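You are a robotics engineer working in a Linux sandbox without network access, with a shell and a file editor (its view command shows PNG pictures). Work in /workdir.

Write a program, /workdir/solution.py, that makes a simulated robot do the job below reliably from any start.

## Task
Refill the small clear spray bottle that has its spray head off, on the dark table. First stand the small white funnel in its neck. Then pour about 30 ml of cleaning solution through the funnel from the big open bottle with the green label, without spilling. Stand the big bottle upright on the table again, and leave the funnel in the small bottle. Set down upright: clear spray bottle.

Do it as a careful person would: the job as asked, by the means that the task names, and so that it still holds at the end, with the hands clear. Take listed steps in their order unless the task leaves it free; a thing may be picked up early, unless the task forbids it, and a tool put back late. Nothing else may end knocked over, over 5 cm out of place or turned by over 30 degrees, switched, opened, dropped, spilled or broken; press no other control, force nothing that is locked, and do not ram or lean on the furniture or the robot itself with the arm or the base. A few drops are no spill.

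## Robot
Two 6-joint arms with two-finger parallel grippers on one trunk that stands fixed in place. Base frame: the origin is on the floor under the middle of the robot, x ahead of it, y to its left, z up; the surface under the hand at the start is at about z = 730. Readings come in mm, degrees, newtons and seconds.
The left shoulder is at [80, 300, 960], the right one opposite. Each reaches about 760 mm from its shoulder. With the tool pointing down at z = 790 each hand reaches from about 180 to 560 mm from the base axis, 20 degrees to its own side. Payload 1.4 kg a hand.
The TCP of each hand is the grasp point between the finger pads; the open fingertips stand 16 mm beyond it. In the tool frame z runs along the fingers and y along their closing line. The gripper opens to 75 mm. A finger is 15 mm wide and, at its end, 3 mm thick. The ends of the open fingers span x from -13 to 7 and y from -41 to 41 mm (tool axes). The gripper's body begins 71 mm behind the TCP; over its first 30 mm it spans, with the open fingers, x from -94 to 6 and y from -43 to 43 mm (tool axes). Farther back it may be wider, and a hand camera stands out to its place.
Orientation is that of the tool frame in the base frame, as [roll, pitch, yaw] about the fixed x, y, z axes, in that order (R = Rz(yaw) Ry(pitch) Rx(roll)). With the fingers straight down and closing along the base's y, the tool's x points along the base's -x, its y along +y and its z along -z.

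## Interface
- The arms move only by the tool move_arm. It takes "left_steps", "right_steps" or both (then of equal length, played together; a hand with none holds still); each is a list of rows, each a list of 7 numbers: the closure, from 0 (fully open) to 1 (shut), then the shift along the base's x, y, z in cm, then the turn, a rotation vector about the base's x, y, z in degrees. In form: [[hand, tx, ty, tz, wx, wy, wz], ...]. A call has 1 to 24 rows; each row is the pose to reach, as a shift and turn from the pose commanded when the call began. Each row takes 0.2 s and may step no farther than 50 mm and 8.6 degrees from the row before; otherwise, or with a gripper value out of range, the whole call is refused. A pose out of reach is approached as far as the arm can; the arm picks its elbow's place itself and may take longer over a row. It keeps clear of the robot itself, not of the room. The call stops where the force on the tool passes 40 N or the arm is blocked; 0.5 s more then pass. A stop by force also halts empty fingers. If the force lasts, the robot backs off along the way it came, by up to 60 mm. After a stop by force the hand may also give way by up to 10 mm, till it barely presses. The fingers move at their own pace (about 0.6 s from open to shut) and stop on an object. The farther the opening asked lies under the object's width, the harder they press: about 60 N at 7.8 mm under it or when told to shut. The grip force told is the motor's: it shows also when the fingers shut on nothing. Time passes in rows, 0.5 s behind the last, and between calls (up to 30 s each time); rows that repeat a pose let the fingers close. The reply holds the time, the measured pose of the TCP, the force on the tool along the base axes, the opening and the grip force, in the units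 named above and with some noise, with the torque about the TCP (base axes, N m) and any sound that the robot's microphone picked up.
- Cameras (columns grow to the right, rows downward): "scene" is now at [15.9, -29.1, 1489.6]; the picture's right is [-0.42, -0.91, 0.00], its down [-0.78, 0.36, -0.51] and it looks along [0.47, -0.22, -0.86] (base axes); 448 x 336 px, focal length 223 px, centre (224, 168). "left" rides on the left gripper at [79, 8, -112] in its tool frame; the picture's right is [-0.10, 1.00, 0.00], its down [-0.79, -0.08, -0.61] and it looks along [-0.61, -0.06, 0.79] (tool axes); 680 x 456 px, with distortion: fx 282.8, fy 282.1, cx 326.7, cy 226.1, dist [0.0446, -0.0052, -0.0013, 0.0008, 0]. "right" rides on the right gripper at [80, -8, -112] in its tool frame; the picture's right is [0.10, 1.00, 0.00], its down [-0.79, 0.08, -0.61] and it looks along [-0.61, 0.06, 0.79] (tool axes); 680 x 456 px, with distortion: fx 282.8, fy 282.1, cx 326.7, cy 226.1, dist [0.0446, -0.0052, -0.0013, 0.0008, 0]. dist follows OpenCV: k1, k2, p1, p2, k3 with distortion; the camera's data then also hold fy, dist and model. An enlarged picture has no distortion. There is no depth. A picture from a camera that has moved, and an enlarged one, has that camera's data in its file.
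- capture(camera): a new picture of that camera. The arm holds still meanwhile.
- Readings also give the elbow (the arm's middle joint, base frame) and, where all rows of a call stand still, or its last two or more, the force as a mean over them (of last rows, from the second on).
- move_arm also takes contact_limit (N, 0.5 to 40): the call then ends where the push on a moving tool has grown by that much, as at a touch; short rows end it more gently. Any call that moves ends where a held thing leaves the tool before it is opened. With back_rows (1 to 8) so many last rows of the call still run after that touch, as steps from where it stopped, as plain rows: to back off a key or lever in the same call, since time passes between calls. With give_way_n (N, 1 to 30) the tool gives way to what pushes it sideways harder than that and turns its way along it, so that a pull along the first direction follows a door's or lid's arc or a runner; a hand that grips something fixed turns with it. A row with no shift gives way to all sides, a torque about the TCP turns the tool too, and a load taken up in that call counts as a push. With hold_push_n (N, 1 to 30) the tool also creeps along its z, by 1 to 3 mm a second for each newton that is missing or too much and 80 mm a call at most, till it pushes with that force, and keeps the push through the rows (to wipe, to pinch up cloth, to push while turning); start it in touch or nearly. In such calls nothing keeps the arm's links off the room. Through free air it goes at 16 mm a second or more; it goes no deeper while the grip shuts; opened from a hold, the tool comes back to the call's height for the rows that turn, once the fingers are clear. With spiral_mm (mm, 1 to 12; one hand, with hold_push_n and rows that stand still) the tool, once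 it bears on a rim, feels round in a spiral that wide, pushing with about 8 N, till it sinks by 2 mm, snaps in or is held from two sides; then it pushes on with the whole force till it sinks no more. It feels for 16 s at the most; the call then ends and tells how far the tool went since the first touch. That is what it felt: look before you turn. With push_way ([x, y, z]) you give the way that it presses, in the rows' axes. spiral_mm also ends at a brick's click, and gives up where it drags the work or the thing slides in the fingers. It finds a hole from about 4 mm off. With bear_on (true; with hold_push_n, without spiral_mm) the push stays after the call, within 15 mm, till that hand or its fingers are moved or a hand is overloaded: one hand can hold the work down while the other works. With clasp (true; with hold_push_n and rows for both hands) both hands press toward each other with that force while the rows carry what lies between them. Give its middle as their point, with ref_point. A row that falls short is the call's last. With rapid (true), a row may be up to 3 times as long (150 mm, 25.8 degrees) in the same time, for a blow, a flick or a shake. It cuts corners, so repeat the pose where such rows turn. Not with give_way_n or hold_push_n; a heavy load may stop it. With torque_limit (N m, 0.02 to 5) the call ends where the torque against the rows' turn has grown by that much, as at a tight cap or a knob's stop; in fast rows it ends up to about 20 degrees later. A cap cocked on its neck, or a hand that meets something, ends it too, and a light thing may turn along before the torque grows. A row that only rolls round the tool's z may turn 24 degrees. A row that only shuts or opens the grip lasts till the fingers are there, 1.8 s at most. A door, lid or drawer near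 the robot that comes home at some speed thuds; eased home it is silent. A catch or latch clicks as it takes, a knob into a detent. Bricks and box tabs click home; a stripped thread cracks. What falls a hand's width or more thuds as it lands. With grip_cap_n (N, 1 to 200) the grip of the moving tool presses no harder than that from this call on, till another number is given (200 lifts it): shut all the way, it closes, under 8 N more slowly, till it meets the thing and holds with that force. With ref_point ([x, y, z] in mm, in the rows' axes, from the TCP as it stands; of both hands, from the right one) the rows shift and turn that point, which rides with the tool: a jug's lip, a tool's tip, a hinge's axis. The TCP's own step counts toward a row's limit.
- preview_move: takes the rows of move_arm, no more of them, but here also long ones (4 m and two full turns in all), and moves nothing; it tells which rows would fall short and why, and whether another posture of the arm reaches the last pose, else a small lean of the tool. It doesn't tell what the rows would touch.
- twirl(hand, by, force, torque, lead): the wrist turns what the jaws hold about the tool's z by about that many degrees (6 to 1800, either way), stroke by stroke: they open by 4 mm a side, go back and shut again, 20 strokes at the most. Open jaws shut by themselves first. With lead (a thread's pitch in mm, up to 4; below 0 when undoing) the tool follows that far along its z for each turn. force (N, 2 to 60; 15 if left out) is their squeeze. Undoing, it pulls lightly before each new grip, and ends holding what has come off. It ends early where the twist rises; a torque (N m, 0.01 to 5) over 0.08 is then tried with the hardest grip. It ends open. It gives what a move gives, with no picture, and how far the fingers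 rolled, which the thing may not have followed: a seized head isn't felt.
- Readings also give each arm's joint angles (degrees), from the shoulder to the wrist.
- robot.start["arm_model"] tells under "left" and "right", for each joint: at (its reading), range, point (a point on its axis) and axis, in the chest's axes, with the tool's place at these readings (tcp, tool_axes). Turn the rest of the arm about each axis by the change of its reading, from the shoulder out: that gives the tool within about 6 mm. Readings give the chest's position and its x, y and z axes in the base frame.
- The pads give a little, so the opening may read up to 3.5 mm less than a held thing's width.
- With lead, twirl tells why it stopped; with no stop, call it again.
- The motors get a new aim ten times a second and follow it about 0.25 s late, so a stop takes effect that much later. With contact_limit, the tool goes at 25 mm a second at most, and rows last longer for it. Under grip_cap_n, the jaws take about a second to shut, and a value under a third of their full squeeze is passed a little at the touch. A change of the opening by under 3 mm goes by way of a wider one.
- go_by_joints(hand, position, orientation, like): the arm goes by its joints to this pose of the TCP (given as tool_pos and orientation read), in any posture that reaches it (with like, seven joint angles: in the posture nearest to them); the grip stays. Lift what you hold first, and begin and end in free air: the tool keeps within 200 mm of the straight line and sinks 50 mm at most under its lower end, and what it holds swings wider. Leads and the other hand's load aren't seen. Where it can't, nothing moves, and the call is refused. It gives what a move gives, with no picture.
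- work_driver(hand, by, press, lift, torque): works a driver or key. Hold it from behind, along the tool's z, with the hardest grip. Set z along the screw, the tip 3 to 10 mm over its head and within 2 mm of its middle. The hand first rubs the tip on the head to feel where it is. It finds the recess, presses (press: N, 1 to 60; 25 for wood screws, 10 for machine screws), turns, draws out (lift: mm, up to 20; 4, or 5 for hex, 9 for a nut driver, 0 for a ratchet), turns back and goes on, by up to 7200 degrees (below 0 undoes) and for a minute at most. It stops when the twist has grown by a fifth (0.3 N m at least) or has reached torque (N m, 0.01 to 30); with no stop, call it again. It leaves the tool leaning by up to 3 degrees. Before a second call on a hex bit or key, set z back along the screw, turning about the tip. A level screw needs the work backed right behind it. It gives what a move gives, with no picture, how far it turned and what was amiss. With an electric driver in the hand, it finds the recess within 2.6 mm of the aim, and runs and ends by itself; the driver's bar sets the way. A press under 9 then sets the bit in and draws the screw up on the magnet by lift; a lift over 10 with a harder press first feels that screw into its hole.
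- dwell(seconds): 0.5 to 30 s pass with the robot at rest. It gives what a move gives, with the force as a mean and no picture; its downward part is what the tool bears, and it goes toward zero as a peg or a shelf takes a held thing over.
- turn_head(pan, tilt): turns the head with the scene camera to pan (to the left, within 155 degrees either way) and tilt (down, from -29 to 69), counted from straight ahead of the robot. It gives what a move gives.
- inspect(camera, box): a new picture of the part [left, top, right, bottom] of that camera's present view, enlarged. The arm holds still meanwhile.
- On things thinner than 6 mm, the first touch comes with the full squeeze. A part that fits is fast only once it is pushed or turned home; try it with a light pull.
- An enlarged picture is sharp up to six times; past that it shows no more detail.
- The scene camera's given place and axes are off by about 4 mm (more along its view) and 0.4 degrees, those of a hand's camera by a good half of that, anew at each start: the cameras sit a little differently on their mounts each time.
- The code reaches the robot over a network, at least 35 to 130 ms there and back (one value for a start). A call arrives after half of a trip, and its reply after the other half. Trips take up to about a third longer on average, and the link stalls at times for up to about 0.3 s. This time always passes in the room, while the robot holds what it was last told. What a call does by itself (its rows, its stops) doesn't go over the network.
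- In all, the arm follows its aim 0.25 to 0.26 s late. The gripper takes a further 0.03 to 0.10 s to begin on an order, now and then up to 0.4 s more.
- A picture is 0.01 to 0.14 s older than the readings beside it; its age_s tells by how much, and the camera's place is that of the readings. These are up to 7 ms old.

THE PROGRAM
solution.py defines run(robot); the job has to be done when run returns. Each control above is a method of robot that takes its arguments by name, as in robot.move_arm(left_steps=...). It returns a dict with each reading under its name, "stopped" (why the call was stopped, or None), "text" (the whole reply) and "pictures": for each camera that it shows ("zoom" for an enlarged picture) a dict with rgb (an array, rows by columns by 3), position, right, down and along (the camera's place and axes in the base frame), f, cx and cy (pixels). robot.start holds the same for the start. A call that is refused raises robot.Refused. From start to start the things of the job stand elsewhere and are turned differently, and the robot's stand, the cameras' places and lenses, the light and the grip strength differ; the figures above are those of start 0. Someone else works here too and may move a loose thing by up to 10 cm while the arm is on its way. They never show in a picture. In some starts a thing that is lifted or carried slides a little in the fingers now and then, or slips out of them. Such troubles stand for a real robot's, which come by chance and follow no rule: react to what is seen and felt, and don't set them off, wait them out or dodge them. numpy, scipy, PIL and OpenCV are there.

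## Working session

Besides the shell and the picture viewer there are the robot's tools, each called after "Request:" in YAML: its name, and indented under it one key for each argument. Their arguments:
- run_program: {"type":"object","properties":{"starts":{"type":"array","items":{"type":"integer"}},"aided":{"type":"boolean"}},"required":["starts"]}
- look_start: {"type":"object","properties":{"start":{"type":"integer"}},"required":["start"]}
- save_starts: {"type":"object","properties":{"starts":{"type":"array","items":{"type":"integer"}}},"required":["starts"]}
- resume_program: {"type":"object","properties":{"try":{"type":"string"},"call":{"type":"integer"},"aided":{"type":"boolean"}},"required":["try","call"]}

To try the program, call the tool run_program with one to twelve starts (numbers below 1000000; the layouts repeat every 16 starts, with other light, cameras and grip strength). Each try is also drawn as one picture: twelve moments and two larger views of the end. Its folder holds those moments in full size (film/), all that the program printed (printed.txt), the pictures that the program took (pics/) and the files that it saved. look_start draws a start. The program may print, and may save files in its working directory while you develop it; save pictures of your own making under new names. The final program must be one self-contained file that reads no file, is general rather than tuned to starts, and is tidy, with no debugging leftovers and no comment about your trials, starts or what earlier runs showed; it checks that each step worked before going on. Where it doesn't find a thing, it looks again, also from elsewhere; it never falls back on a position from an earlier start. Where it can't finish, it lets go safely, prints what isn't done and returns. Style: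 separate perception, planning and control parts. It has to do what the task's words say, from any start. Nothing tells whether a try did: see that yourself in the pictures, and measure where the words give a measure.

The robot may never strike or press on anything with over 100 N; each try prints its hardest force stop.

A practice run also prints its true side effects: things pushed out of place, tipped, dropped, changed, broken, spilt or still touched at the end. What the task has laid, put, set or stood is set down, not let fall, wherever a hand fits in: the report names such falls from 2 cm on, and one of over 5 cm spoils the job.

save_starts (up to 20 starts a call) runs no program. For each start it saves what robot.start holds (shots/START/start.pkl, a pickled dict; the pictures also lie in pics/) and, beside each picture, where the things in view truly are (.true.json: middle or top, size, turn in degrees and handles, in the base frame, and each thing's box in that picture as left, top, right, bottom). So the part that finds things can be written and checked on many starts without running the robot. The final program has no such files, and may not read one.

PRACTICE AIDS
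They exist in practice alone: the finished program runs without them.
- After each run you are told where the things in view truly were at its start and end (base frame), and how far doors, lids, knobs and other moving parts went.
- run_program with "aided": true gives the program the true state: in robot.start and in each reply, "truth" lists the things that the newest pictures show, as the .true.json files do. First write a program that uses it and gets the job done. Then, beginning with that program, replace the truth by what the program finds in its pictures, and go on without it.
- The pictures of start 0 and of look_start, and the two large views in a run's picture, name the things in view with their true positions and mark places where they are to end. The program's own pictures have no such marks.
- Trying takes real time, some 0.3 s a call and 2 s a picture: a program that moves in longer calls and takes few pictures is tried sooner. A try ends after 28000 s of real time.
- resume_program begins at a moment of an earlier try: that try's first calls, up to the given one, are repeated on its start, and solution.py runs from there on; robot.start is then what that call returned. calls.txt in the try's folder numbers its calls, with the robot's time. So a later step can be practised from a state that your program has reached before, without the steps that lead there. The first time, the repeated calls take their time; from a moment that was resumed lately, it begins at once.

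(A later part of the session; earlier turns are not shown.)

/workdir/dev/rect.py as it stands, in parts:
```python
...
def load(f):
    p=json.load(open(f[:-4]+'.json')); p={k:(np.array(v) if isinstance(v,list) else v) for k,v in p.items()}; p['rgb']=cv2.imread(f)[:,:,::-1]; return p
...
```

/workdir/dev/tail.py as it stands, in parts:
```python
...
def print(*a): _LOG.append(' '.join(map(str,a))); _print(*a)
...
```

```bash
cd /workdir; cat dev/lg.sh; grep -n "Trouble" runs/044_start188/log.txt | head -2; awk '/Pour/{p=1} p' runs/044_start188/log.txt | head -32 | cut -c1-260; python3 - <<'E'
import pickle
L=pickle.load(open('/workdir/runs/044_start188/log.pkl','rb'))
for i in range(88,99):
    n,k,r=L['calls'][i]; B=[t for t in r.get('truth',[]) if t['name']=='solution bottle']
    print(i+1,n,r.get('t'),len(k.get('left_steps',[])),r.get('left_tool_pos'),r.get('left_opening'),r.get('left_grip_force'),r.get('left_wrist_force'),B and (B[0]['centre'],B[0]['tilt']),r['stopped'])
print(L['calls'][95][1]); print(L['calls'][95][2]['text'])
E
```

```text
#!/bin/bash
# lg.sh folder : short log (no insertion/pour detail)
grep -v " held \| tip \| level \| travel \|calibrate" /workdir/runs/$1/log.txt | sed 's/np.float64//g; s/, pad=([^)]*)//g; s/ bottle//g; s/ f[0-9]* v/ v/' | cut -c1-${2:-170}
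echo "tips: $(grep -c ' tip ' /workdir/runs/$1/log.txt) levels: $(grep ' level ' /workdir/runs/$1/log.txt | awk '{printf "%s/%s ",$6,$NF}')"
52:Trouble: stopped in row 7 (left hand): the held thing left the tool; the commanded pose is now the measured one.
71:Trouble: the funnel or a bottle can't be seen.
 64.5 #78 f148 v24 plan ['left', '21 Grip(yaw=(0), pitch=25, height=78, pad=(-3, 0, 0))', '27 Pour(yaw=(30), skew=28)', '31 (Pose(p=array([ 350.4, -156.1,  902.7]), R=array([[-0.3, -0.9,  0.4],\n       [-0.6,  0.5,  0.7],\n       [-0.8,  0. , -0.6]])), -12.4)'
 77.4 #79 f148 v24 travel right [ 347.5 -156.4  899.4] lag [ 0.2 -0.2  0.8 -0.5  0.5  0.7]
 77.4 #80 f153 v25 sight right spray bottle with the funnel [486.   70.2 750.6] [-1.6 -1.8] s1.00 m0.87 (rigid 0.26 cone 0.82 body 0.87) S[483, 66, 777] t0
 80.7 #81 f153 v25 travel left [383.5 295.5 903.4] lag [ 0.1  0.2  0.2 -0.1  0.1  0.3]
 80.7 #82 f162 v26 sight left solution bottle [524.2 305.4 716.1] [ 2.1 -1.8] s1.00 m0.71 B[528, 299, 808] t0
 83.8 #84 f167 v27 sight left solution bottle [527.6 302.5 717.5] [ 2.1 -1.4] s0.64 m0.69 B[528, 299, 808] t0
 85.5 #86 f172 v28 sight left solution bottle [528.1 301.1 716.8] [ 2.4 -1.5] s0.78 m0.66 B[528, 299, 808] t0
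 87.3 #88 f177 v29 sight left solution bottle [529.6 299.7 719.5] [ 2.9 -1.6] s0.86 m0.74 B[528, 299, 808] t0
 89.0 #90 f180 v30 sight left solution bottle [532.9 298.  719.2] [ 1.  -1.1] s0.68 m0.88 B[528, 299, 808] t0
 92.0 #93 f184 v31 held [-5.  -0.5  1. ] [-51.4  -0.  -25.3] s0.35 m0.89 open 62.5 43.7 | at [534.7 296.6 796.5] t2.3 B[528, 300, 808] t0
   [96 move_arm] stopped in row 7 (left hand): the held thing left the tool; the commanded pose is now the measured one ['stopped in row 7 (left hand): the held thing left the tool; the commanded pose is now the measured one']
Trouble: stopped in row 7 (left hand): the held thing left the tool; the commanded pose is now the measured one.
The solution bottle has slipped out of the fingers.
103.5 #98 f184 v31 travel left [ 224.3  293.5 1092.2] lag [ 0.4 -0.9  0.2 -0.4 -0.1  0.2]
109.8 #100 f184 v31 travel right [ 224.7 -297.1 1089.5] lag [-0.1  0.3 -0.2  0.4  0.7  0.4]
125.0 #142 f259 v37 plan ['left', '30 ((-120), 55)']
138.4 #144 f259 v37 travel left [359.7 123.8 958.7] lag [-0.  -0.5 -0.   0.1  0.   0.2]
146.2 #147 f259 v38 travel left [ 224.3  295.9 1091.9] lag [ 0.  -0.5 -0.1 -0.1  0.3 -0.1]
146.2 #147 f285 v38 plan ['right', '25 ((-75), 65)']
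152.8 #148 f285 v38 travel right [ 282.6 -168.7  975.7] lag [-0.3  0.5  0.1  0.6 -0.2  0.3]
157.7 #150 f285 v39 travel right [ 222.8 -295.9 1092. ] lag [ 0.3 -0.2 -0.4  0.6  0.8  0.9]
157.7 #150 f333 v39 plan ['left', '30 ((-75), 55)']
165.3 #151 f333 v39 travel left [258.3 390.8 955.9] lag [-0.  -0.2  0.1 -1.  -0.1  0. ]
170.0 #153 f333 v40 travel left [ 224.6  294.2 1092.5] lag [ 0.5 -0.4 -0.3 -0.   0.4  0.4]
170.0 #153 f387 v40 plan ['left', '16 ((-45), 55)']
178.6 #154 f387 v40 travel left [447.1  89.8 958.8] lag [-0.  -0.2 -0.4  0.1  0.1  0.1]
182.3 #156 f387 v41 travel left [ 224.3  294.3 1093.8] lag [ 0.4 -1.  -0.1 -0.3  0.3  0.6]
182.3 #156 f414 v41 plan ['left', '30 ((-45), 55)']
187.3 #157 f414 v41 travel left [446.1 350.3 958.8] lag [-0.  -0.5  0.1 -0.1  0.2  0.2]
190.7 #159 f414 v42 travel left [ 224.   295.8 1092.1] lag [-0.  -0.6 -0.1 -0.1  0.2 -0.1]
Trouble: the funnel or a bottle can't be seen.
213.1 #201 f543 v48 plan ['left', '30 ((-120), 55)']
89 move_arm 89.0 4 [530.7, 297.9, 792.9] 74.8 0.0 [-3.0, 1.4, 1.9] ([528.0, 299.0, 808.0], 0) None
90 inspect None 0 None None None None ([528.0, 299.0, 808.0], 0) None
91 move_arm 90.1 2 [531.3, 297.8, 792.9] 68.8 0.1 [-2.6, 0.9, 1.3] ([528.0, 299.0, 808.0], 0) None
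92 move_arm 92.0 6 [531.4, 297.2, 792.8] 62.5 43.7 [-2.9, 1.1, 2.6] ([528.0, 300.0, 808.0], 0) None
93 inspect None 0 None None None None ([528.0, 300.0, 808.0], 0) None
94 move_arm 94.1 7 [531.5, 297.3, 815.0] 62.5 44.0 [3.5, -0.3, -8.6] ([527.0, 299.0, 829.0], 1) None
95 move_arm 95.9 6 [519.9, 297.3, 870.8] 62.5 43.7 [3.0, -0.1, -5.0] ([516.0, 298.0, 885.0], 2) None
96 move_arm 98.5 7 [492.8, 296.2, 959.4] 50.3 0.0 [0.8, 0.1, 0.3] ([460.0, 239.0, 762.0], 90) stopped in row 7 (left hand): the held thing left the tool; the commanded pose is now the measured one
97 move_arm 99.9 2 [492.8, 296.0, 959.4] 75.2 0.0 [-0.7, 0.5, -0.1] ([460.0, 239.0, 762.0], 90) None
98 move_arm 103.5 15 [224.3, 293.5, 1092.2] 75.2 0.0 [0.0, 1.6, -1.6] ([460.0, 239.0, 762.0], 90) None
99 move_arm 105.9 0 [224.4, 293.5, 1092.3] 75.2 0.1 [0.3, 0.9, -1.5] ([460.0, 239.0, 762.0], 90) None
{'left_steps': [[0.33333333333333337, -0.2718706429448048, 0.0038384198394965097, 0.44640839454068554, 0.0014806674771230828, 0.10487388973205544, 1.344575585796106e-15], [0.33333333333333337, -0.8357852564648965, 0.011800077695835399, 1.4416258304354188, 0.0011322683238370224, 0.08019719834188506, 1.7775933932220704e-15], [0.33333333333333337, -1.6835805403759423, -0.21156477211986272, 2.9368492399790966, 0.0007155442189013578, 0.04283146151897801, -0.2964339706488181], [0.33333333333333337, -2.537768257089726, -0.026189363044835545, 4.430644924937303, 0.2659615411901571, 0.0011770136888536935, 0.33986144713158417], [0.33333333333333337, -3.2414992121901376, -0.011684107601143977, 5.679973815216374, 0.26545986031817087, -0.029474678183804382, 0.34049300086514445], [0.33333333333333337, -3.6788032689402597, -0.06906002901053512, 6.406809486792315, 0.26589338818976166, -0.01637445984445222, 0.2533535710809376], [0.33333333333333337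, -3.8301080991828713, -0.06571085836025645, 6.645514732320225, 0.26605090619324356, -0.011714438866588857, 0.2534613201000494]]}
t: 98.5
left_tool_pos: [492.8, 296.2, 959.4]
left_orientation: [177.6, 68.7, 177.9]
left_wrist_force: [0.8, 0.1, 0.3]
left_ft_torque: [0.0, 0.03, -0.02]
left_opening: 50.3
left_grip_force: 0.0
left_joint angles: [1.1, -1.6, 0.0, 138.1, -25.2, 91.5, -0.3]
left_elbow: [74.1, 301.7, 1220.7]
right_tool_pos: [347.4, -156.5, 899.2]
right_orientation: [179.3, 49.5, -121.0]
right_wrist_force: [0.3, 0.4, -0.3]
right_ft_torque: [-0.03, -0.02, 0.02]
right_opening: 75.0
right_grip_force: 0.1
right_joint angles: [13.8, -9.1, 0.0, 141.9, 8.0, 56.8, -33.4]
right_elbow: [38.1, -305.1, 1219.9]
left joints allow a turn about the tool's z of: [120.0, -120.0]
chest position: [0.1, 0.1, 960.0]
chest axes: [[1.0, 0.0, 0.0], [0.0, 1.0, 0.0], [0.0, 0.0, 1.0]]
head pan, tilt: [0.0, 68.8]
stopped in row 7 (left hand): the held thing left the tool; the commanded pose is now the measured one
```

```bash
cd /workdir; head -60 runs/044_start186/log.txt | cut -c1-230; echo; head -50 runs/044_start185/log.txt | cut -c1-230
```

```text
  6.0 #10 f28 v2 survey [('spray bottle', [529.0, -249.0]), ('capped bottle', [610.0, -178.0]), ('capped bottle', [667.0, -171.0]), ('funnel', [524.0, 0.0]), ('solution bottle', [693.0, -277.0])]
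  6.0 #10 f28 v2 plan ['right', '26 Grip(yaw=(30), pitch=62, height=57.0, pad=(-4, 0, 0))', '28 0']
 15.0 #11 f28 v2 travel right [ 293.  -296.3 1128.4] lag [-0.4 -0.6  0.3  0.  -0.1 -0.1]
 15.0 #12 f29 v3 calibrate True [  78.    -6.6 -111.8] s1.00 m0.98
 19.6 #13 f29 v3 travel right [487.2 -20.4 896.7] lag [-0.  -0.3  0.3  0.1 -0.3  0.1]
 19.6 #14 f32 v4 sight right funnel [530.4  -8.2 727.7] [0.8 2.3] s1.00 m0.95 F[529, -3, 760] t0
Trouble: the funnel isn't where it was.
 29.6 #19 f48 v6 travel right [ 223.9 -294.5 1090.3] lag [ 0.2 -0.5  0.2 -0.1  0.1  0.4]
 30.7 #27 f106 v8 survey [('spray bottle', [529.0, -249.0]), ('capped bottle', [610.0, -178.0]), ('capped bottle', [667.0, -171.0]), ('solution bottle', [694.0, -277.0]), ('funnel', [576.0, -24.0])]
 30.7 #27 f106 v8 plan None
 30.7 #27 f106 v8 plan ['left', '-1 Grip(yaw=np.float64(357.3796059573601), pitch=120, height=57.0, pad=(-4, 0, 5))', '15 (array([-57.8,  22.6,   0. ]), (-30))']
 45.5 #28 f106 v8 travel left [ 293.1  296.4 1128.7] lag [-0.2 -0.4 -0.   0.3  0.1 -0.1]
 45.5 #29 f107 v9 calibrate True [  73.5    6.3 -110.4] s1.00 m0.95
 50.5 #30 f107 v9 travel left [464.7 -18.9 859.7] lag [-0.  -0.3  0.   0.2 -0.2  0.2]
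Trouble: the funnel isn't where it was.
 56.4 #33 f133 v11 travel left [ 225.6  295.7 1090.5] lag [-0.3 -0.  -0.1 -0.1 -0.  -0.1]
 57.5 #41 f192 v13 survey [('spray bottle', [529.0, -249.0]), ('capped bottle', [610.0, -178.0]), ('capped bottle', [667.0, -171.0]), ('solution bottle', [694.0, -277.0]), ('funnel', [576.0, -24.0])]
 57.5 #41 f192 v13 plan None
 57.5 #41 f192 v13 plan ['left', '-6 Grip(yaw=np.float64(347.40556407330854), pitch=110, height=57.0, pad=(-4, 0, 5))', '9 (array([-57.8,  22.6,   0. ]), (-30))']
 74.5 #42 f192 v13 travel left [454.7 -22.  848.5] lag [-0.1 -0.2 -0.2  0.7 -0.2 -0.1]
Trouble: the funnel isn't where it was.
 80.2 #45 f218 v15 travel left [ 225.1  295.7 1089.6] lag [ 0.  -0.4  0.4 -0.4  0.2 -0.2]
 91.8 #67 f336 v19 survey [('spray bottle', [529.0, -249.0]), ('capped bottle', [610.0, -178.0]), ('capped bottle', [667.0, -171.0]), ('solution bottle', [694.0, -277.0]), ('funnel', [581.0, -17.0])]
 91.8 #67 f336 v19 plan None
 91.8 #67 f336 v19 plan ['right', '-6 Grip(yaw=np.float64(1.4817265778381454), pitch=140, height=57.0, pad=(-4, 0, 5))', '16 (array([-63.3,  17.3,   0. ]), (-30))']
110.1 #68 f336 v19 travel right [494.5 -19.6 875.5] lag [-0.1 -1.2  1.8 -1.  -0.2 -0.1]
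110.1 #69 f347 v20 sight right funnel [593.4 -29.7 708.9] [-51.8  -1.7] s1.00 m0.64 F[540, -25, 760] t180
113.9 #71 f352 v21 sight right funnel [595.1 -20.6 711.3] [-52.8  -7.3] s1.00 m0.59 F[540, -25, 760] t180
Trouble: the funnel isn't where it was.
126.3 #77 f368 v23 travel right [ 225.9 -293.3 1090.2] lag [ 0.4 -0.3  0.3 -0.5 -0.   0.6]
127.8 #85 f426 v25 survey [('capped bottle', [610.0, -179.0]), ('spray bottle', [529.0, -249.0]), ('capped bottle', [667.0, -171.0]), ('solution bottle', [693.0, -277.0]), ('funnel', [576.0, -24.0])]
127.8 #85 f426 v25 plan None
127.8 #85 f426 v25 plan ['left', '-6 Grip(yaw=np.float64(347.5663963942098), pitch=110, height=57.0, pad=(-4, 0, 5))', '9 (array([-57.8,  22.6,   0. ]), (-30))']
144.3 #86 f426 v25 travel left [455.4 -23.7 848.6] lag [-0.1 -0.4  0.3 -0.5 -0.2  0.1]
Trouble: the funnel isn't where it was.
150.2 #89 f452 v27 travel left [ 224.6  294.9 1090.6] lag [ 0.5 -0.3  0.  -0.   0.6  0.4]
151.3 #97 f511 v29 survey [('spray bottle', [529.0, -249.0]), ('capped bottle', [610.0, -179.0]), ('capped bottle', [667.0, -171.0]), ('solution bottle', [693.0, -277.0]), ('funnel', [576.0, -24.0])]
151.3 #97 f511 v29 plan None
151.3 #97 f511 v29 plan ['left', '-6 Grip(yaw=np.float64(347.56018947983273), pitch=110, height=57.0, pad=(-4, 0, 5))', '9 (array([-57.8,  22.6,   0. ]), (-30))']
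167.1 #98 f511 v29 travel left [454.1 -22.8 847.9] lag [-0.  -0.4  0.3  0.1 -0.2  0.2]
Trouble: the funnel isn't where it was.
172.9 #101 f537 v31 travel left [ 225.6  295.5 1090. ] lag [ 0.1 -0.1  0.1 -0.2  0.3 -0.1]
174.0 #109 f596 v33 survey [('capped bottle', [610.0, -179.0]), ('spray bottle', [529.0, -249.0]), ('capped bottle', [667.0, -171.0]), ('solution bottle', [693.0, -277.0]), ('funnel', [576.0, -24.0])]
174.0 #109 f596 v33 plan None
174.0 #109 f596 v33 plan ['left', '-6 Grip(yaw=np.float64(347.59369296975547), pitch=110, height=57.0, pad=(-4, 0, 5))', '9 (array([-57.8,  22.6,   0. ]), (-30))']
189.6 #110 f596 v33 travel left [453.8 -22.4 847.9] lag [ 0.  -0.2 -0.1  0.7 -0.   0.1]
Trouble: the funnel isn't where it was.
195.3 #113 f622 v35 travel left [ 225.2  295.1 1090.3] lag [ 0.1  0.1 -0.1  0.   0.1  0.1]
196.4 #121 f681 v37 survey [('capped bottle', [610.0, -179.0]), ('spray bottle', [529.0, -249.0]), ('capped bottle', [667.0, -171.0]), ('solution bottle', [693.0, -277.0]), ('funnel', [576.0, -24.0])]
196.4 #121 f681 v37 plan None
196.4 #121 f681 v37 plan ['left', '-6 Grip(yaw=np.float64(347.55222996188354), pitch=110, height=57.0, pad=(-4, 0, 5))', '9 (array([-57.7,  22.6,   0. ]), (-30))']
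212.4 #122 f681 v37 travel left [454.3 -24.2 847. ] lag [ 0.   0.2 -0.7  1.1 -0.4  0.3]
Trouble: the funnel isn't where it was.
218.2 #125 f707 v39 travel left [ 224.9  295.2 1090. ] lag [ 0.  -0.5  0.3 -0.4  0.1  0.2]
219.3 #133 f766 v41 survey [('capped bottle', [610.0, -179.0]), ('spray bottle', [529.0, -249.0]), ('capped bottle', [667.0, -171.0]), ('solution bottle', [693.0, -277.0]), ('funnel', [576.0, -24.0])]
219.3 #133 f766 v41 plan None
219.3 #133 f766 v41 plan ['left', '-6 Grip(yaw=np.float64(347.48307351650647), pitch=110, height=57.0, pad=(-4, 0, 5))', '9 (array([-57.8,  22.6,   0. ]), (-30))']
235.7 #134 f766 v41 travel left [456.3 -24.7 847.6] lag [ 0.1  0.3 -0.6  0.2  0.1  0.1]
Trouble: the funnel isn't where it was.
241.4 #137 f792 v43 travel left [ 225.2  296.3 1089.6] lag [-0.3 -0.3  0.3 -0.3  0.1 -0.2]

 10.2 #12 f25 v2 survey [('spray bottle', [493.0, -194.0]), ('capped bottle', [519.0, -273.0]), ('capped bottle', [461.0, -281.0]), ('solution bottle', [707.0, -334.0]), ('funnel', [214.0, -3.0])]
 10.2 #12 f25 v2 plan None
 10.2 #12 f25 v2 plan ['right', '11 Grip(yaw=(-30), pitch=120, height=61.0, pad=(-4, 0, 0))', '25 (array([111. ,   2.9,   0. ]), 0)']
 23.0 #13 f25 v2 travel right [ 293.8 -295.  1129.4] lag [ 0.1 -0.1 -0.3  0.4  0.1 -0.2]
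 23.0 #14 f26 v3 calibrate True [  78.3   -7.9 -114.1] s1.00 m0.98
 29.7 #16 f26 v3 travel right [245.6 -21.3 903.2] lag [ 0.1 -0.4  0.1 -0.1  0.2  0.1]
 29.7 #17 f29 v4 sight right funnel [203.2  15.7 728.5] [-2.3 -3.7] s1.00 m1.00 F[203, -4, 760] t0
Trouble: the funnel isn't where it was.
 39.7 #22 f43 v6 travel right [ 223.4 -295.5 1091.2] lag [-0.2 -0.4 -0.1  0.2 -0.2 -0.3]
 40.9 #30 f98 v8 survey [('spray bottle', [494.0, -194.0]), ('capped bottle', [519.0, -273.0]), ('solution bottle', [707.0, -334.0]), ('capped bottle', [461.0, -281.0]), ('funnel', [212.0, -150.0])]
 40.9 #30 f98 v8 plan None
 40.9 #30 f98 v8 plan None
Trouble: no hand can bring the funnel to the spray bottle.
 55.2 #38 f153 v10 survey [('spray bottle', [493.0, -194.0]), ('capped bottle', [519.0, -273.0]), ('solution bottle', [707.0, -334.0]), ('capped bottle', [461.0, -281.0]), ('funnel', [212.0, -150.0])]
 55.2 #38 f153 v10 plan None
 55.2 #38 f153 v10 plan ['right', '-15 Grip(yaw=np.float64(99.49038239503345), pitch=10, height=57.0, pad=(-4, 0, 5))', '8 (array([112.4,  12.4,   0. ]), (30))']
 74.7 #40 f153 v10 travel right [ 226.4 -116.7  876.5] lag [ 0.1  0.2 -0.1  0.3  0.1  0.3]
 74.7 #41 f156 v11 sight right funnel [ 204.2 -125.   733.9] [-2.2 51.9] s1.00 m0.78 F[201, -123, 746] t69
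   [42 move_arm] None ["right hand out of reach, approached as far as the arm can: row 5 (row 5: the arm would meet the robot's body; short by 10.0 mm and 1.0 degrees)"]
Trouble: the right arm can't go on.
 86.3 #46 f156 v11 travel right [ 222.9 -295.8 1088.3] lag [-1.5 -0.8  0.8 -0.2 -1.6 -1.4]
 87.4 #54 f211 v13 survey [('spray bottle', [494.0, -194.0]), ('capped bottle', [519.0, -273.0]), ('solution bottle', [707.0, -334.0]), ('capped bottle', [461.0, -281.0]), ('funnel', [212.0, -150.0])]
 87.4 #54 f211 v13 plan None
 87.4 #54 f211 v13 plan ['right', '-15 Grip(yaw=np.float64(99.51656545845603), pitch=10, height=57.0, pad=(-4, 0, 5))', '8 (array([112.4,  12.4,   0. ]), (30))']
105.6 #56 f211 v13 travel right [ 225.  -117.2  871.6] lag [ 0.   0.5  0.8 -0.7 -0.3 -0.2]
105.6 #57 f214 v14 sight right funnel [ 204.1 -125.   733.9] [-2.3 51.9] s1.00 m0.78 F[201, -123, 746] t69
   [58 move_arm] None ["right hand out of reach, approached as far as the arm can: row 4 (row 4: the arm would meet the robot's body; short by 5.0 mm and 0.0 degrees)"]
Trouble: the right arm can't go on.
117.0 #62 f214 v14 travel right [ 222.8 -294.7 1088.5] lag [-0.7 -0.6  0.6 -0.  -1.  -0.7]
118.2 #70 f269 v16 survey [('spray bottle', [494.0, -194.0]), ('capped bottle', [519.0, -273.0]), ('solution bottle', [707.0, -334.0]), ('capped bottle', [461.0, -281.0]), ('funnel', [212.0, -150.0])]
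118.2 #70 f269 v16 plan None
118.2 #70 f269 v16 plan ['right', '-15 Grip(yaw=np.float64(99.47180211755531), pitch=10, height=57.0, pad=(-4, 0, 5))', '8 (array([112.4,  12.4,   0. ]), (30))']
136.7 #72 f269 v16 travel right [ 225.  -116.5  874.6] lag [ 0.1  0.3  0.2 -0.1 -0.2  0.4]
136.7 #73 f272 v17 sight right funnel [ 204.6 -124.8  733.8] [-2.3 51.8] s1.00 m0.79 F[201, -123, 746] t69
   [74 move_arm] None ["right hand out of reach, approached as far as the arm can: row 4 (row 4: the arm would meet the robot's body; short by 4.0 mm and 0.0 degrees)"]
Trouble: the right arm can't go on.
148.1 #78 f272 v17 travel right [ 221.1 -295.7 1087.7] lag [-1.2 -1.1  1.  -0.  -1.3 -1. ]
149.2 #86 f327 v19 survey [('spray bottle', [494.0, -194.0]), ('capped bottle', [519.0, -273.0]), ('solution bottle', [708.0, -334.0]), ('capped bottle', [461.0, -281.0]), ('funnel', [212.0, -150.0])]
149.2 #86 f327 v19 plan None
149.2 #86 f327 v19 plan ['right', '-15 Grip(yaw=np.float64(99.49069135406394), pitch=10, height=57.0, pad=(-4, 0, 5))', '8 (array([112.4,  12.4,   0. ]), (30))']
167.4 #88 f327 v19 travel right [ 224.1 -116.9  872.4] lag [ 0.3  0.5  0.6 -0.4 -0.1  0.2]
167.4 #89 f330 v20 sight right funnel [ 204.3 -124.7  734.4] [-2.3 51.8] s1.00 m0.79 F[201, -123, 746] t69
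   [90 move_arm] None ["right hand out of reach, approached as far as the arm can: row 4 (row 4: the arm would meet the robot's body; short by 6.0 mm and 1.0 degrees)"]
Trouble: the right arm can't go on.
178.8 #94 f330 v20 travel right [ 221.3 -295.9 1089.3] lag [-1.4 -1.   0.6  0.1 -1.4 -1.1]
179.9 #102 f385 v22 survey [('spray bottle', [494.0, -194.0]), ('capped bottle', [519.0, -273.0]), ('solution bottle', [707.0, -334.0]), ('capped bottle', [461.0, -281.0]), ('funnel', [212.0, -150.0])]
179.9 #102 f385 v22 plan None
179.9 #102 f385 v22 plan ['right', '-15 Grip(yaw=np.float64(99.4768356988887), pitch=10, height=57.0, pad=(-4, 0, 5))', '8 (array([112.4,  12.4,   0. ]), (30))']
197.9 #104 f385 v22 travel right [ 225.  -116.8  873.8] lag [-0.1  0.3  0.4 -0.3 -0.5  0.3]
197.9 #105 f388 v23 sight right funnel [ 204.5 -124.9  734. ] [-2.3 51.9] s1.00 m0.77 F[201, -123, 746] t69
```

```bash
cd /workdir; cat src/e_plan.py
```

```text
YAWS = np.arange(-180, 180, 15)
OTHER = {"left": "right", "right": "left"}


def park_posture(arm, pitch=60):
    """The hand high and drawn back, out of the head's view of the table."""
    pose = Pose(np.array([225.0, 295.0 if arm.side == "left" else -295.0, 1090.0]), tool_axes(0, 60))
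    return arm.solve([pose.turned([0, pitch - 60, 0], pose.out([-44, 0, -165]))])[0][0]


def upright_frame(place, height=0.0):
    return Pose(place.at(height), turn(turn_between(UP, place.axis)))


def path_score(space, path, level_axis):
    """How good a path of joint angles is: roomy, short, and with a tool's level_axis well above level."""
    p, R = space.arm.chain(path)[:2]
    leeways, rises = space.arm.leeway(path), np.ones(1) if level_axis is None else (R @ level_axis)[:, 2]
    if leeways.min() < min(*leeways[[0, -1]], 12) - 2 or rises.min() < min(np.cos(np.radians(68)), rises[0] - 0.02):
        return -np.inf
    gaps, run = space.gap(path), np.r_[0, np.cumsum(np.linalg.norm(np.diff(p, axis=0), axis=1))]
    wanted = np.minimum(np.minimum(gaps[0] + 0.15 * run, gaps[-1] + 0.15 * (run[-1] - run)), ROOMY + 10)
    return np.min(gaps - wanted) - 0.01 * run[-1] if gaps.min() > min(*gaps[[0, -1]] - 3, 10) else -np.inf


def route(space, start, goal, level_axis=None):
    """A clear path of joint angles to a goal posture, or None. Detours are tried only where the plain ways fail."""
    def by_way_of(postures, up, down):
        stations = [up[-1], *postures, down[-1]]
        return np.vstack([up, *map(joint_line, stations, stations[1:]), down[::-1]])

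    arm = space.arm
    first, last = arm.poses([start, goal])
    lifts = [(straight(arm, [first, first.shifted(early * UP)], start), straight(arm, [last, last.shifted(late * UP)], goal))
             for early, late in ((0, 0), (60, 60), (0, 70), (70, 0), (130, 130))]
    lifts = [(up, down) for up, down in lifts if up is not None and down is not None]
    plain = [straight(arm, [first, last], start)] + [by_way_of(hub, *lift) for lift in lifts for hub in ([], [park_posture(arm)])]
    asides = (start + goal) / 2 + np.random.default_rng(0).uniform(-1, 1, (40, 6)) * (25, 30, 30, 35, 25, 30)
    for paths in (plain, (by_way_of([aside], *lift) for aside in asides for lift in lifts[:2])):
        scored = [(path_score(space, path, level_axis), path) for path in paths if path is not None and np.abs(path[-1] - goal).max() < 1]
        score, path = max(scored, key=lambda pair: pair[0], default=(-np.inf, None))
        if score > -np.inf:
            return path
    return None


def way_out(space, pose):
    """A pose a little back or up from one among the things, where the hand has most room; or None."""
    ways = [UP] if space.held is not None else [-pose.R[:, 2], unit(UP - pose.R[:, 2]), UP]
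    for distances in ((45, 65), (25, 35)):
        courses = [[pose.shifted(distance * way) for distance in distances] for way in ways]
        room = space.rate(courses)[0]
        if room.max() > -50:
            return courses[np.argmax(room)][-1]
    return None


def sight_gap(scene, eye, place, heights):
    """How clear the view of a thing is, in front of it and behind it, where the dark table should be."""
    targets = np.array([place.at(height) for height in heights])
    ends = eye + (targets - eye) * ((eye[2] - TABLE_Z) / np.maximum(eye[2] - targets[:, 2:], 10))
    front = gap_to_things(scene.things, np.linspace(eye, targets, 24)).min() - 20
    behind = min(gap_to_things(scene.things, np.linspace(targets, ends, 12)).min() - 20, depth_inside(scene.table, ends[:, :2]).min() - 20)
    if len(scene.litter):
        behind = min(behind, 0.5 * (cKDTree(scene.litter).query(np.linspace(targets, ends, 12)[6:, :, :2])[0].min() - 28))
    return min(front, 0) + 0.25 * np.clip(behind, -30, 0)


def backed(pose, back, rise):
    """A tool's pose, drawn back along the fingers and raised."""
    return pose.shifted(rise * UP - back * pose.R[:, 2])


def tool_yaw(pose):
    return yaw_of(pose.R[:, 1]) - 90


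@dataclass
class Grip:
    """How a hand takes a thing: its heading and pitch as if the thing stood, the height on the thing and the place on the pads."""
    yaw: float
    pitch: float
    height: float
    pad: tuple

    def pose(self, place, back=0.0, rise=0.0):
        """The tool's pose on the thing, or backed off from it."""
        frame = upright_frame(place, self.height)
        R = frame.R @ tool_axes(self.yaw, self.pitch)
        return backed(Pose(frame.p - R @ self.pad, R), back, rise)

    def held(self):
        return standing((0, 0)).into(self.pose(standing((0, 0))))


def held_axes(held):
    """The axes of a held thing in the tool's frame: ahead, along the fingers' closing line, and its own."""
    ahead = unit(np.cross([0, 1, 0], held.axis))
    return np.c_[ahead, np.cross(held.axis, ahead), held.axis]


def carrying_pose(held, place, yaw):
    """The pose of a tool that heads along yaw and has a held thing at a place."""
    R = upright_frame(place).R @ turn(yaw * UP) @ held_axes(held).T
    return Pose(place.foot - R @ held.foot, R)


@dataclass
class Choice:
    """A rated way to do a step, with the postures of its course."""
    score: float
    how: object
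    postures: np.ndarray

    @property
    def posture(self):
        return self.postures[0]


def ranked(space, options, courses, liking):
    """The options whose courses leave room enough, the best first."""
    choices = [Choice(min(gap, ROOMY) + liking(option), option, postures)
               for option, gap, postures in zip(options, *space.rate(courses)) if gap > space.least_gap]
    return sorted(choices, key=lambda choice: -choice.score)


def pair_score(first, second):
    return min(first.score, second.score) + 0.2 * (first.score + second.score)


def swing(arm, place, yaw):
    """By how much a heading differs from the way that the arm points to a place."""
    return abs((yaw - yaw_of(place.foot - arm.base) + 180) % 360 - 180)


def looking_pose(eye, target, yaw, dip, distance, over):
    """The tool's pose whose camera looks at a target along yaw and dip, with the fingers steeper by over."""
    R = tool_axes(yaw, dip + over)
    return Pose(target - distance * tool_axes(yaw, dip)[:, 2] - R @ eye, R)


def plan_vantage(spaces, eyes, spot):
    """(side, choice) for a free hand to look down on a spot of the table, best not from the head's side; or None."""
    views = [(yaw, dip) for yaw in YAWS for dip in (55, 65, 78)]
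    plans = [(side, choice) for side, space in spaces.items() if space.held is None
             for choice in ranked(space, views, [[looking_pose(eyes[side], spot, *view, 400, 27)] for view in views],
                                  lambda view: 0.1 * min(angle_between(heading(view[0]), spot * [1, 1, 0]), 70) - 0.1 * view[1])]
    return max(plans, key=lambda plan: plan[1].score, default=None)


# ---- The funnel ----

FUNNEL_APPROACH = ((80.0, 40.0), (30.0, 27.0), (10.0, 13.0), (0.0, 0.0))  # back along the fingers, and up
SEATING_PITCHES = (70, 62, 80, 55, 48, 40)  # with steeper ones the funnel would hide the neck from the hand's camera


def funnel_grips(funnel, pitches):
    """Grips on two opposite points of the rim."""
    if funnel.upright:
        return [Grip(yaw, pitch, 57.0 if pitch < 90 else 61.0, (-4, 0, 0)) for pitch in pitches for yaw in YAWS]
    return [Grip(yaw_of(funnel.axis) + roll, pitch, 57.0, (-4, 0, 5))
            for pitch in pitches for roll in np.array([-20, -10, 0, 10, 20]) + (0 if pitch < 90 else 180)]


def plan_funnel_pick(space, eye, pitches):
    scene, funnel = space.scene.without(FUNNEL), space.scene.place_of(FUNNEL)
    grips = funnel_grips(funnel, pitches)
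    courses = [[grip.pose(funnel, *step) for step in FUNNEL_APPROACH] for grip in grips]
    return ranked(replace(space, scene=scene), grips, courses, lambda grip: (
        sight_gap(scene, grip.pose(funnel).out(eye), funnel, (10, 57))
        - 0.25 * abs(grip.pitch - 68) - 0.04 * swing(space.arm, funnel, tool_yaw(grip.pose(funnel)))))


def plan_funnel_seating(space, eye, held):
    """Headings from which a held funnel goes into the neck while the hand's camera sees its spout.

    Each course begins so far back that the camera sees the spray bottle down to its foot.
    """
    forward, _, upward = held_axes(held)[2]
    if forward < 0.05 or upward > -0.4:
        return []
    scene, small = space.scene.without(FUNNEL, SMALL), space.scene.place_of(SMALL)
    stations = ((SMALL.height + 33, max(SMALL.radius + (eye[0] - 6 - 190 * forward) / upward, 0)), (SMALL.height + 33, 0), (SEAT, 0))
    courses = {yaw: [carrying_pose(held, Place(small.at(height) - back * heading(yaw), small.axis), yaw)
                     for height, back in stations] for yaw in YAWS}
    return ranked(replace(space, scene=scene), YAWS, list(courses.values()), lambda yaw: (
        min(sight_gap(scene, pose.out(eye), small, (10, 50, 94)) for pose in courses[yaw][:2]) - 0.04 * swing(space.arm, small, yaw)))


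def plan_seating(spaces, eyes):
    """(side, pick, seating) to bring the funnel straight to the spray bottle, or None."""
    plans = [(side, pick, seating) for side, space in spaces.items() for pitch in SEATING_PITCHES
             for pick in plan_funnel_pick(space, eyes[side], [pitch])[:1]
             for seating in plan_funnel_seating(space, eyes[side], pick.how.held())[:1]]
    return max(plans, key=lambda plan: pair_score(*plan[1:]), default=None)


def moved(place, shift, yaw):
    """A thing's place after a turn about the upright line through its middle, and a shift."""
    axis = turn(yaw * UP) @ place.axis
    return Place(place.at(30) + shift - 30 * axis, axis)


def plan_funnel_shift(spaces, eyes):
    """(side, pick, move) to put a funnel that is hard to get at in a better place first, or None.

    A move's way is a shift and a turn; its posture is that above the new place.
    """
    picks = [(side, pick) for side, space in spaces.items()
             for pick in plan_funnel_pick(space, eyes[side], range(-30, 210, 10))[:2]]
    for side, pick in sorted(picks, key=lambda pair: -pair[1].score):
        scene, funnel = spaces[side].scene.without(FUNNEL), spaces[side].scene.place_of(FUNNEL)
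        held, middle = pick.how.held(), funnel.at(30) * [1, 1, 0]
        spots = [np.array([x, y, 0.0]) for x in range(270, 500, 55) for y in range(-275, 300, 55)]
        spots = [spot for spot in spots if depth_inside(scene.table, spot[:2]) > 90 and is_free(scene, spot, 75)]
        spots = sorted(spots, key=lambda spot: np.linalg.norm(spot - middle) + np.linalg.norm(spot[:2] - scene.place_of(SMALL).foot[:2]) / 3)
        moves = [(spot - middle, yaw) for spot in spots[:24] for yaw in ([0] if funnel.upright else YAWS[::2])]
        turned = {move[1]: pick.how.pose(funnel).turned(move[1] * UP, middle) for move in moves}
        courses = [[turned[yaw].shifted(shift + rise * UP) for rise in (60, 5)] for shift, yaw in moves]
        space = replace(spaces[side], scene=scene, held=thing_balls(FUNNEL, held))
        plans = []
        for move in ranked(space, moves, courses, lambda move: -0.03 * np.linalg.norm(move[0]) - 0.02 * abs(move[1]))[:60]:
            then = scene.including(FUNNEL, moved(funnel, *move.how))
            seating = plan_seating({name: replace(other, scene=then) for name, other in spaces.items()}, eyes)
            plans += [(move.score + pair_score(*seating[1:]), move)] if seating else []
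            if len(plans) > 3:
                break
        if plans:
            return side, pick, max(plans, key=lambda plan: plan[0])[1]
    return None


def is_free(scene, spot, radius):
    """Whether the table is bare within a radius of a spot."""
    point = np.array([[spot[0], spot[1], TABLE_Z]])
    return gap_to_things(scene.things, point)[0] > radius and np.all(np.linalg.norm(scene.litter - spot[:2], axis=1) > radius - 15)


# ---- The big bottle ----

BIG_HOLDS = ((25, 78), (33, 74), (18, 88), (25, 100), (33, 100), (25, 110), (17, 108), (10, 110))  # pitch and height
BIG_APPROACH = ((60.0, 55.0), (55.0, 20.0), (22.0, 8.0), (0.0, 0.0))
BIG_LIFT = ((0.0, 25.0), (15.0, 70.0), (55.0, 120.0))
LIP_RADIUS = 10.4


def big_scout(grip, place):
    """A pose above the bottle's height from which the hand's camera sees all of it."""
    return Pose(place.at(175) - 150 * heading(grip.yaw), tool_axes(grip.yaw, 46))


def plan_big_pick(space):
    scene, big = space.scene.without(BIG), space.scene.place_of(BIG)
    grips = [Grip(yaw, pitch, height, (-3, 0, 0)) for pitch, height in BIG_HOLDS for yaw in np.arange(-180, 180, 5)]
    grips = [grip for grip in grips if swing(space.arm, big, grip.yaw) < 90]
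    courses = [[big_scout(grip, big)] + [grip.pose(big, *step) for step in BIG_APPROACH + BIG_LIFT] for grip in grips]
    return ranked(replace(space, scene=scene), grips, courses, lambda grip: (
        -0.3 * abs(grip.pitch - 27) - 0.3 * max(grip.height - 80, 0) - 0.05 * swing(space.arm, big, grip.yaw)))


def plan_standing(space, held, place, yaw):
    """Moves (shift, turn) from the bottle's old place and the hand's old heading with which it can be stood down.

    The bottle may have turned in the fingers, so the old place may be out of reach.
    """
    inset = min(depth_inside(space.scene.table, place.foot[:2]) - 1, 60)
    shifts = [np.zeros(3)] + [distance * heading(way) for distance in (12, 25, 40, 70, 110, 160) for way in YAWS[::2]]
    moves = [(shift, by) for shift in shifts for by in (0, -12, 12, -24, 24)
             if depth_inside(space.scene.table, (place.foot + shift)[:2]) > inset]
    poses = [carrying_pose(held, Place(place.foot + shift, UP), yaw + by) for shift, by in moves]
    courses = [[backed(pose, *step) for step in BIG_LIFT[::-1]] + [pose] for pose in poses]
    return ranked(replace(space, hand=hand_balls(FULL_OPENING), least_gap=space.least_gap - 4), moves, courses,
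                  lambda move: -0.8 * np.linalg.norm(move[0]) - 0.5 * abs(move[1]))


@dataclass
class Pour:
    """The way that the bottle tips, and by how much that differs from the heading of the hand on it."""
    yaw: float
    skew: float

    TILTS = (55, 65, 74, 80, 88)
    HEIGHTS = (80, 57, 44, 37, 31)  # of the lip over the funnel's rim
    BEYOND = (-20, -5, 6, 8, 7)  # of the lip past the funnel's middle, as the first thin stream curls back under the lip

    def pose(self, held, rim, tilt, shift=(0, 0, 0)):
        """The tool's pose for a tilt; rim is the funnel's upright frame, shift is (onward, left, up)."""
        in_tool = held_axes(held) @ turn(self.skew * UP)
        way = rim.R @ turn(self.yaw * UP)
        R = way @ turn([0, tilt, 0]) @ in_tool.T
        lip = np.array([np.interp(tilt, self.TILTS, self.BEYOND), 0, np.interp(tilt, self.TILTS, self.HEIGHTS)])
        return Pose(rim.p + way @ (lip + shift) - R @ (held.at(BIG.height) + LIP_RADIUS * in_tool[:, 0]), R)

    def peek(self, held, rim):
        """A pose near the pour from which the hand's camera sees past the bottle to the funnel."""
        return self.pose(held, rim, 60, (32, 1.3 * self.skew - 112 * np.sign(self.skew), 20))

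    def entry(self, held, rim):
        """The poses from the peek on to a tilt at which nothing runs out yet."""
        return [self.pose(held, rim, 64, (0, 0, 25)), self.pose(held, rim, 70)]

    def course(self, held, rim):
        return [self.peek(held, rim)] + self.entry(held, rim) + [self.pose(held, rim, tilt) for tilt in (78, 87)]


def plan_pours(space, eye, held):
    ready = space.scene.place_of(READY)
    rim = upright_frame(ready, READY.height)
    pours = [Pour(yaw, skew) for skew in (-45, -37, -28, -15, 15, 28, 37, 45) for yaw in YAWS]
    return ranked(space, pours, [pour.course(held, rim) for pour in pours], lambda pour: (
        0.5 * sight_gap(space.scene.without(READY), pour.peek(held, rim).out(eye), ready, (10, 60)) - 0.1 * abs(abs(pour.skew) - 30)))


def plan_lookout(space, eye, load):
    """Poses from which the free hand's camera sees the liquid rise; load holds the big bottle's balls."""
    scene, ready = space.scene, space.scene.place_of(READY)
    middle = ready.at(40)
    views = [(yaw, dip, distance, over) for yaw in YAWS for dip in (20, 28, 36) for distance in (270, 340, 420, 520) for over in (20, 32)]
    eyes = np.array([middle - distance * tool_axes(yaw, dip)[:, 2] for yaw, dip, distance, _ in views])
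    lines = np.linspace(eyes[:, None], [ready.at(height) for height in (5, 40, 75)], 24)
    free = gap_to_balls(np.vstack([load, space.other_arm]), lines).min((0, 2)) - 22
    near = np.linalg.norm(eyes - space.arm.base, axis=1) < 720
    options = [(looking_pose(eye, middle, yaw, dip, distance, over), 0.5 * min(gap, 12) - 0.02 * distance - 0.4 * dip - 0.1 * over)
               for (yaw, dip, distance, over), gap, in_reach in zip(views, free, near) if in_reach and gap > 0]
    space = replace(space, hand=space.hand + [0, 0, 0, 10])
    choices = ranked(space, options, [[option[0]] for option in options],
                     lambda option: option[1] + 15 + sight_gap(scene.without(READY), option[0].out(eye), ready, (10, 50)))
    return [choice for choice in choices if space.gap(choice.posture[None])[0] > 18]


def carrying(space, held):
    return replace(space, scene=space.scene.without(BIG), hand=hand_balls(2 * BIG.radius), held=thing_balls(BIG, held), target=READY)


def plan_filling(spaces, eyes):
    """(side, pick, pour, the other hand's lookout) with a clear way between them, or None."""
    plans = []
    for side, space in spaces.items():
        picks = {(pick.how.pitch, pick.how.height): pick for pick in plan_big_pick(space)[::-1]}
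        for pick in picks.values():
            held = pick.how.held()
            plans += [(side, pick, pour) for pour in plan_pours(carrying(space, held), eyes[side], held)[:4]]
    for side, pick, pour in sorted(plans, key=lambda plan: -pair_score(*plan[1:]))[:10]:
        space, held, watcher = spaces[side], pick.how.held(), spaces[OTHER[side]]
        load = np.vstack([thing_balls(BIG, held.out_of(pose)) for pose in space.arm.poses(pour.postures[2:])])
        taking, pouring = (space.arm.body(choice.postures, space.hand) for choice in (pick, pour))
        lookouts = plan_lookout(replace(watcher, other_arm=np.vstack([pouring, load])), eyes[OTHER[side]], load)
        lookouts = [lookout for lookout in lookouts if replace(watcher, other_arm=taking).gap(lookout.postures)[0] > 18]
        for lookout in lookouts[:9:2]:
            watched = replace(space, other_arm=watcher.arm.body(lookout.posture, watcher.hand))
            if route(watched, park_posture(space.arm), pick.posture) is not None and route(
                    replace(carrying(watched, held), target=None), pick.postures[-1], pour.posture, held.axis) is not None:
                return side, pick, pour, lookout
    return None
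```

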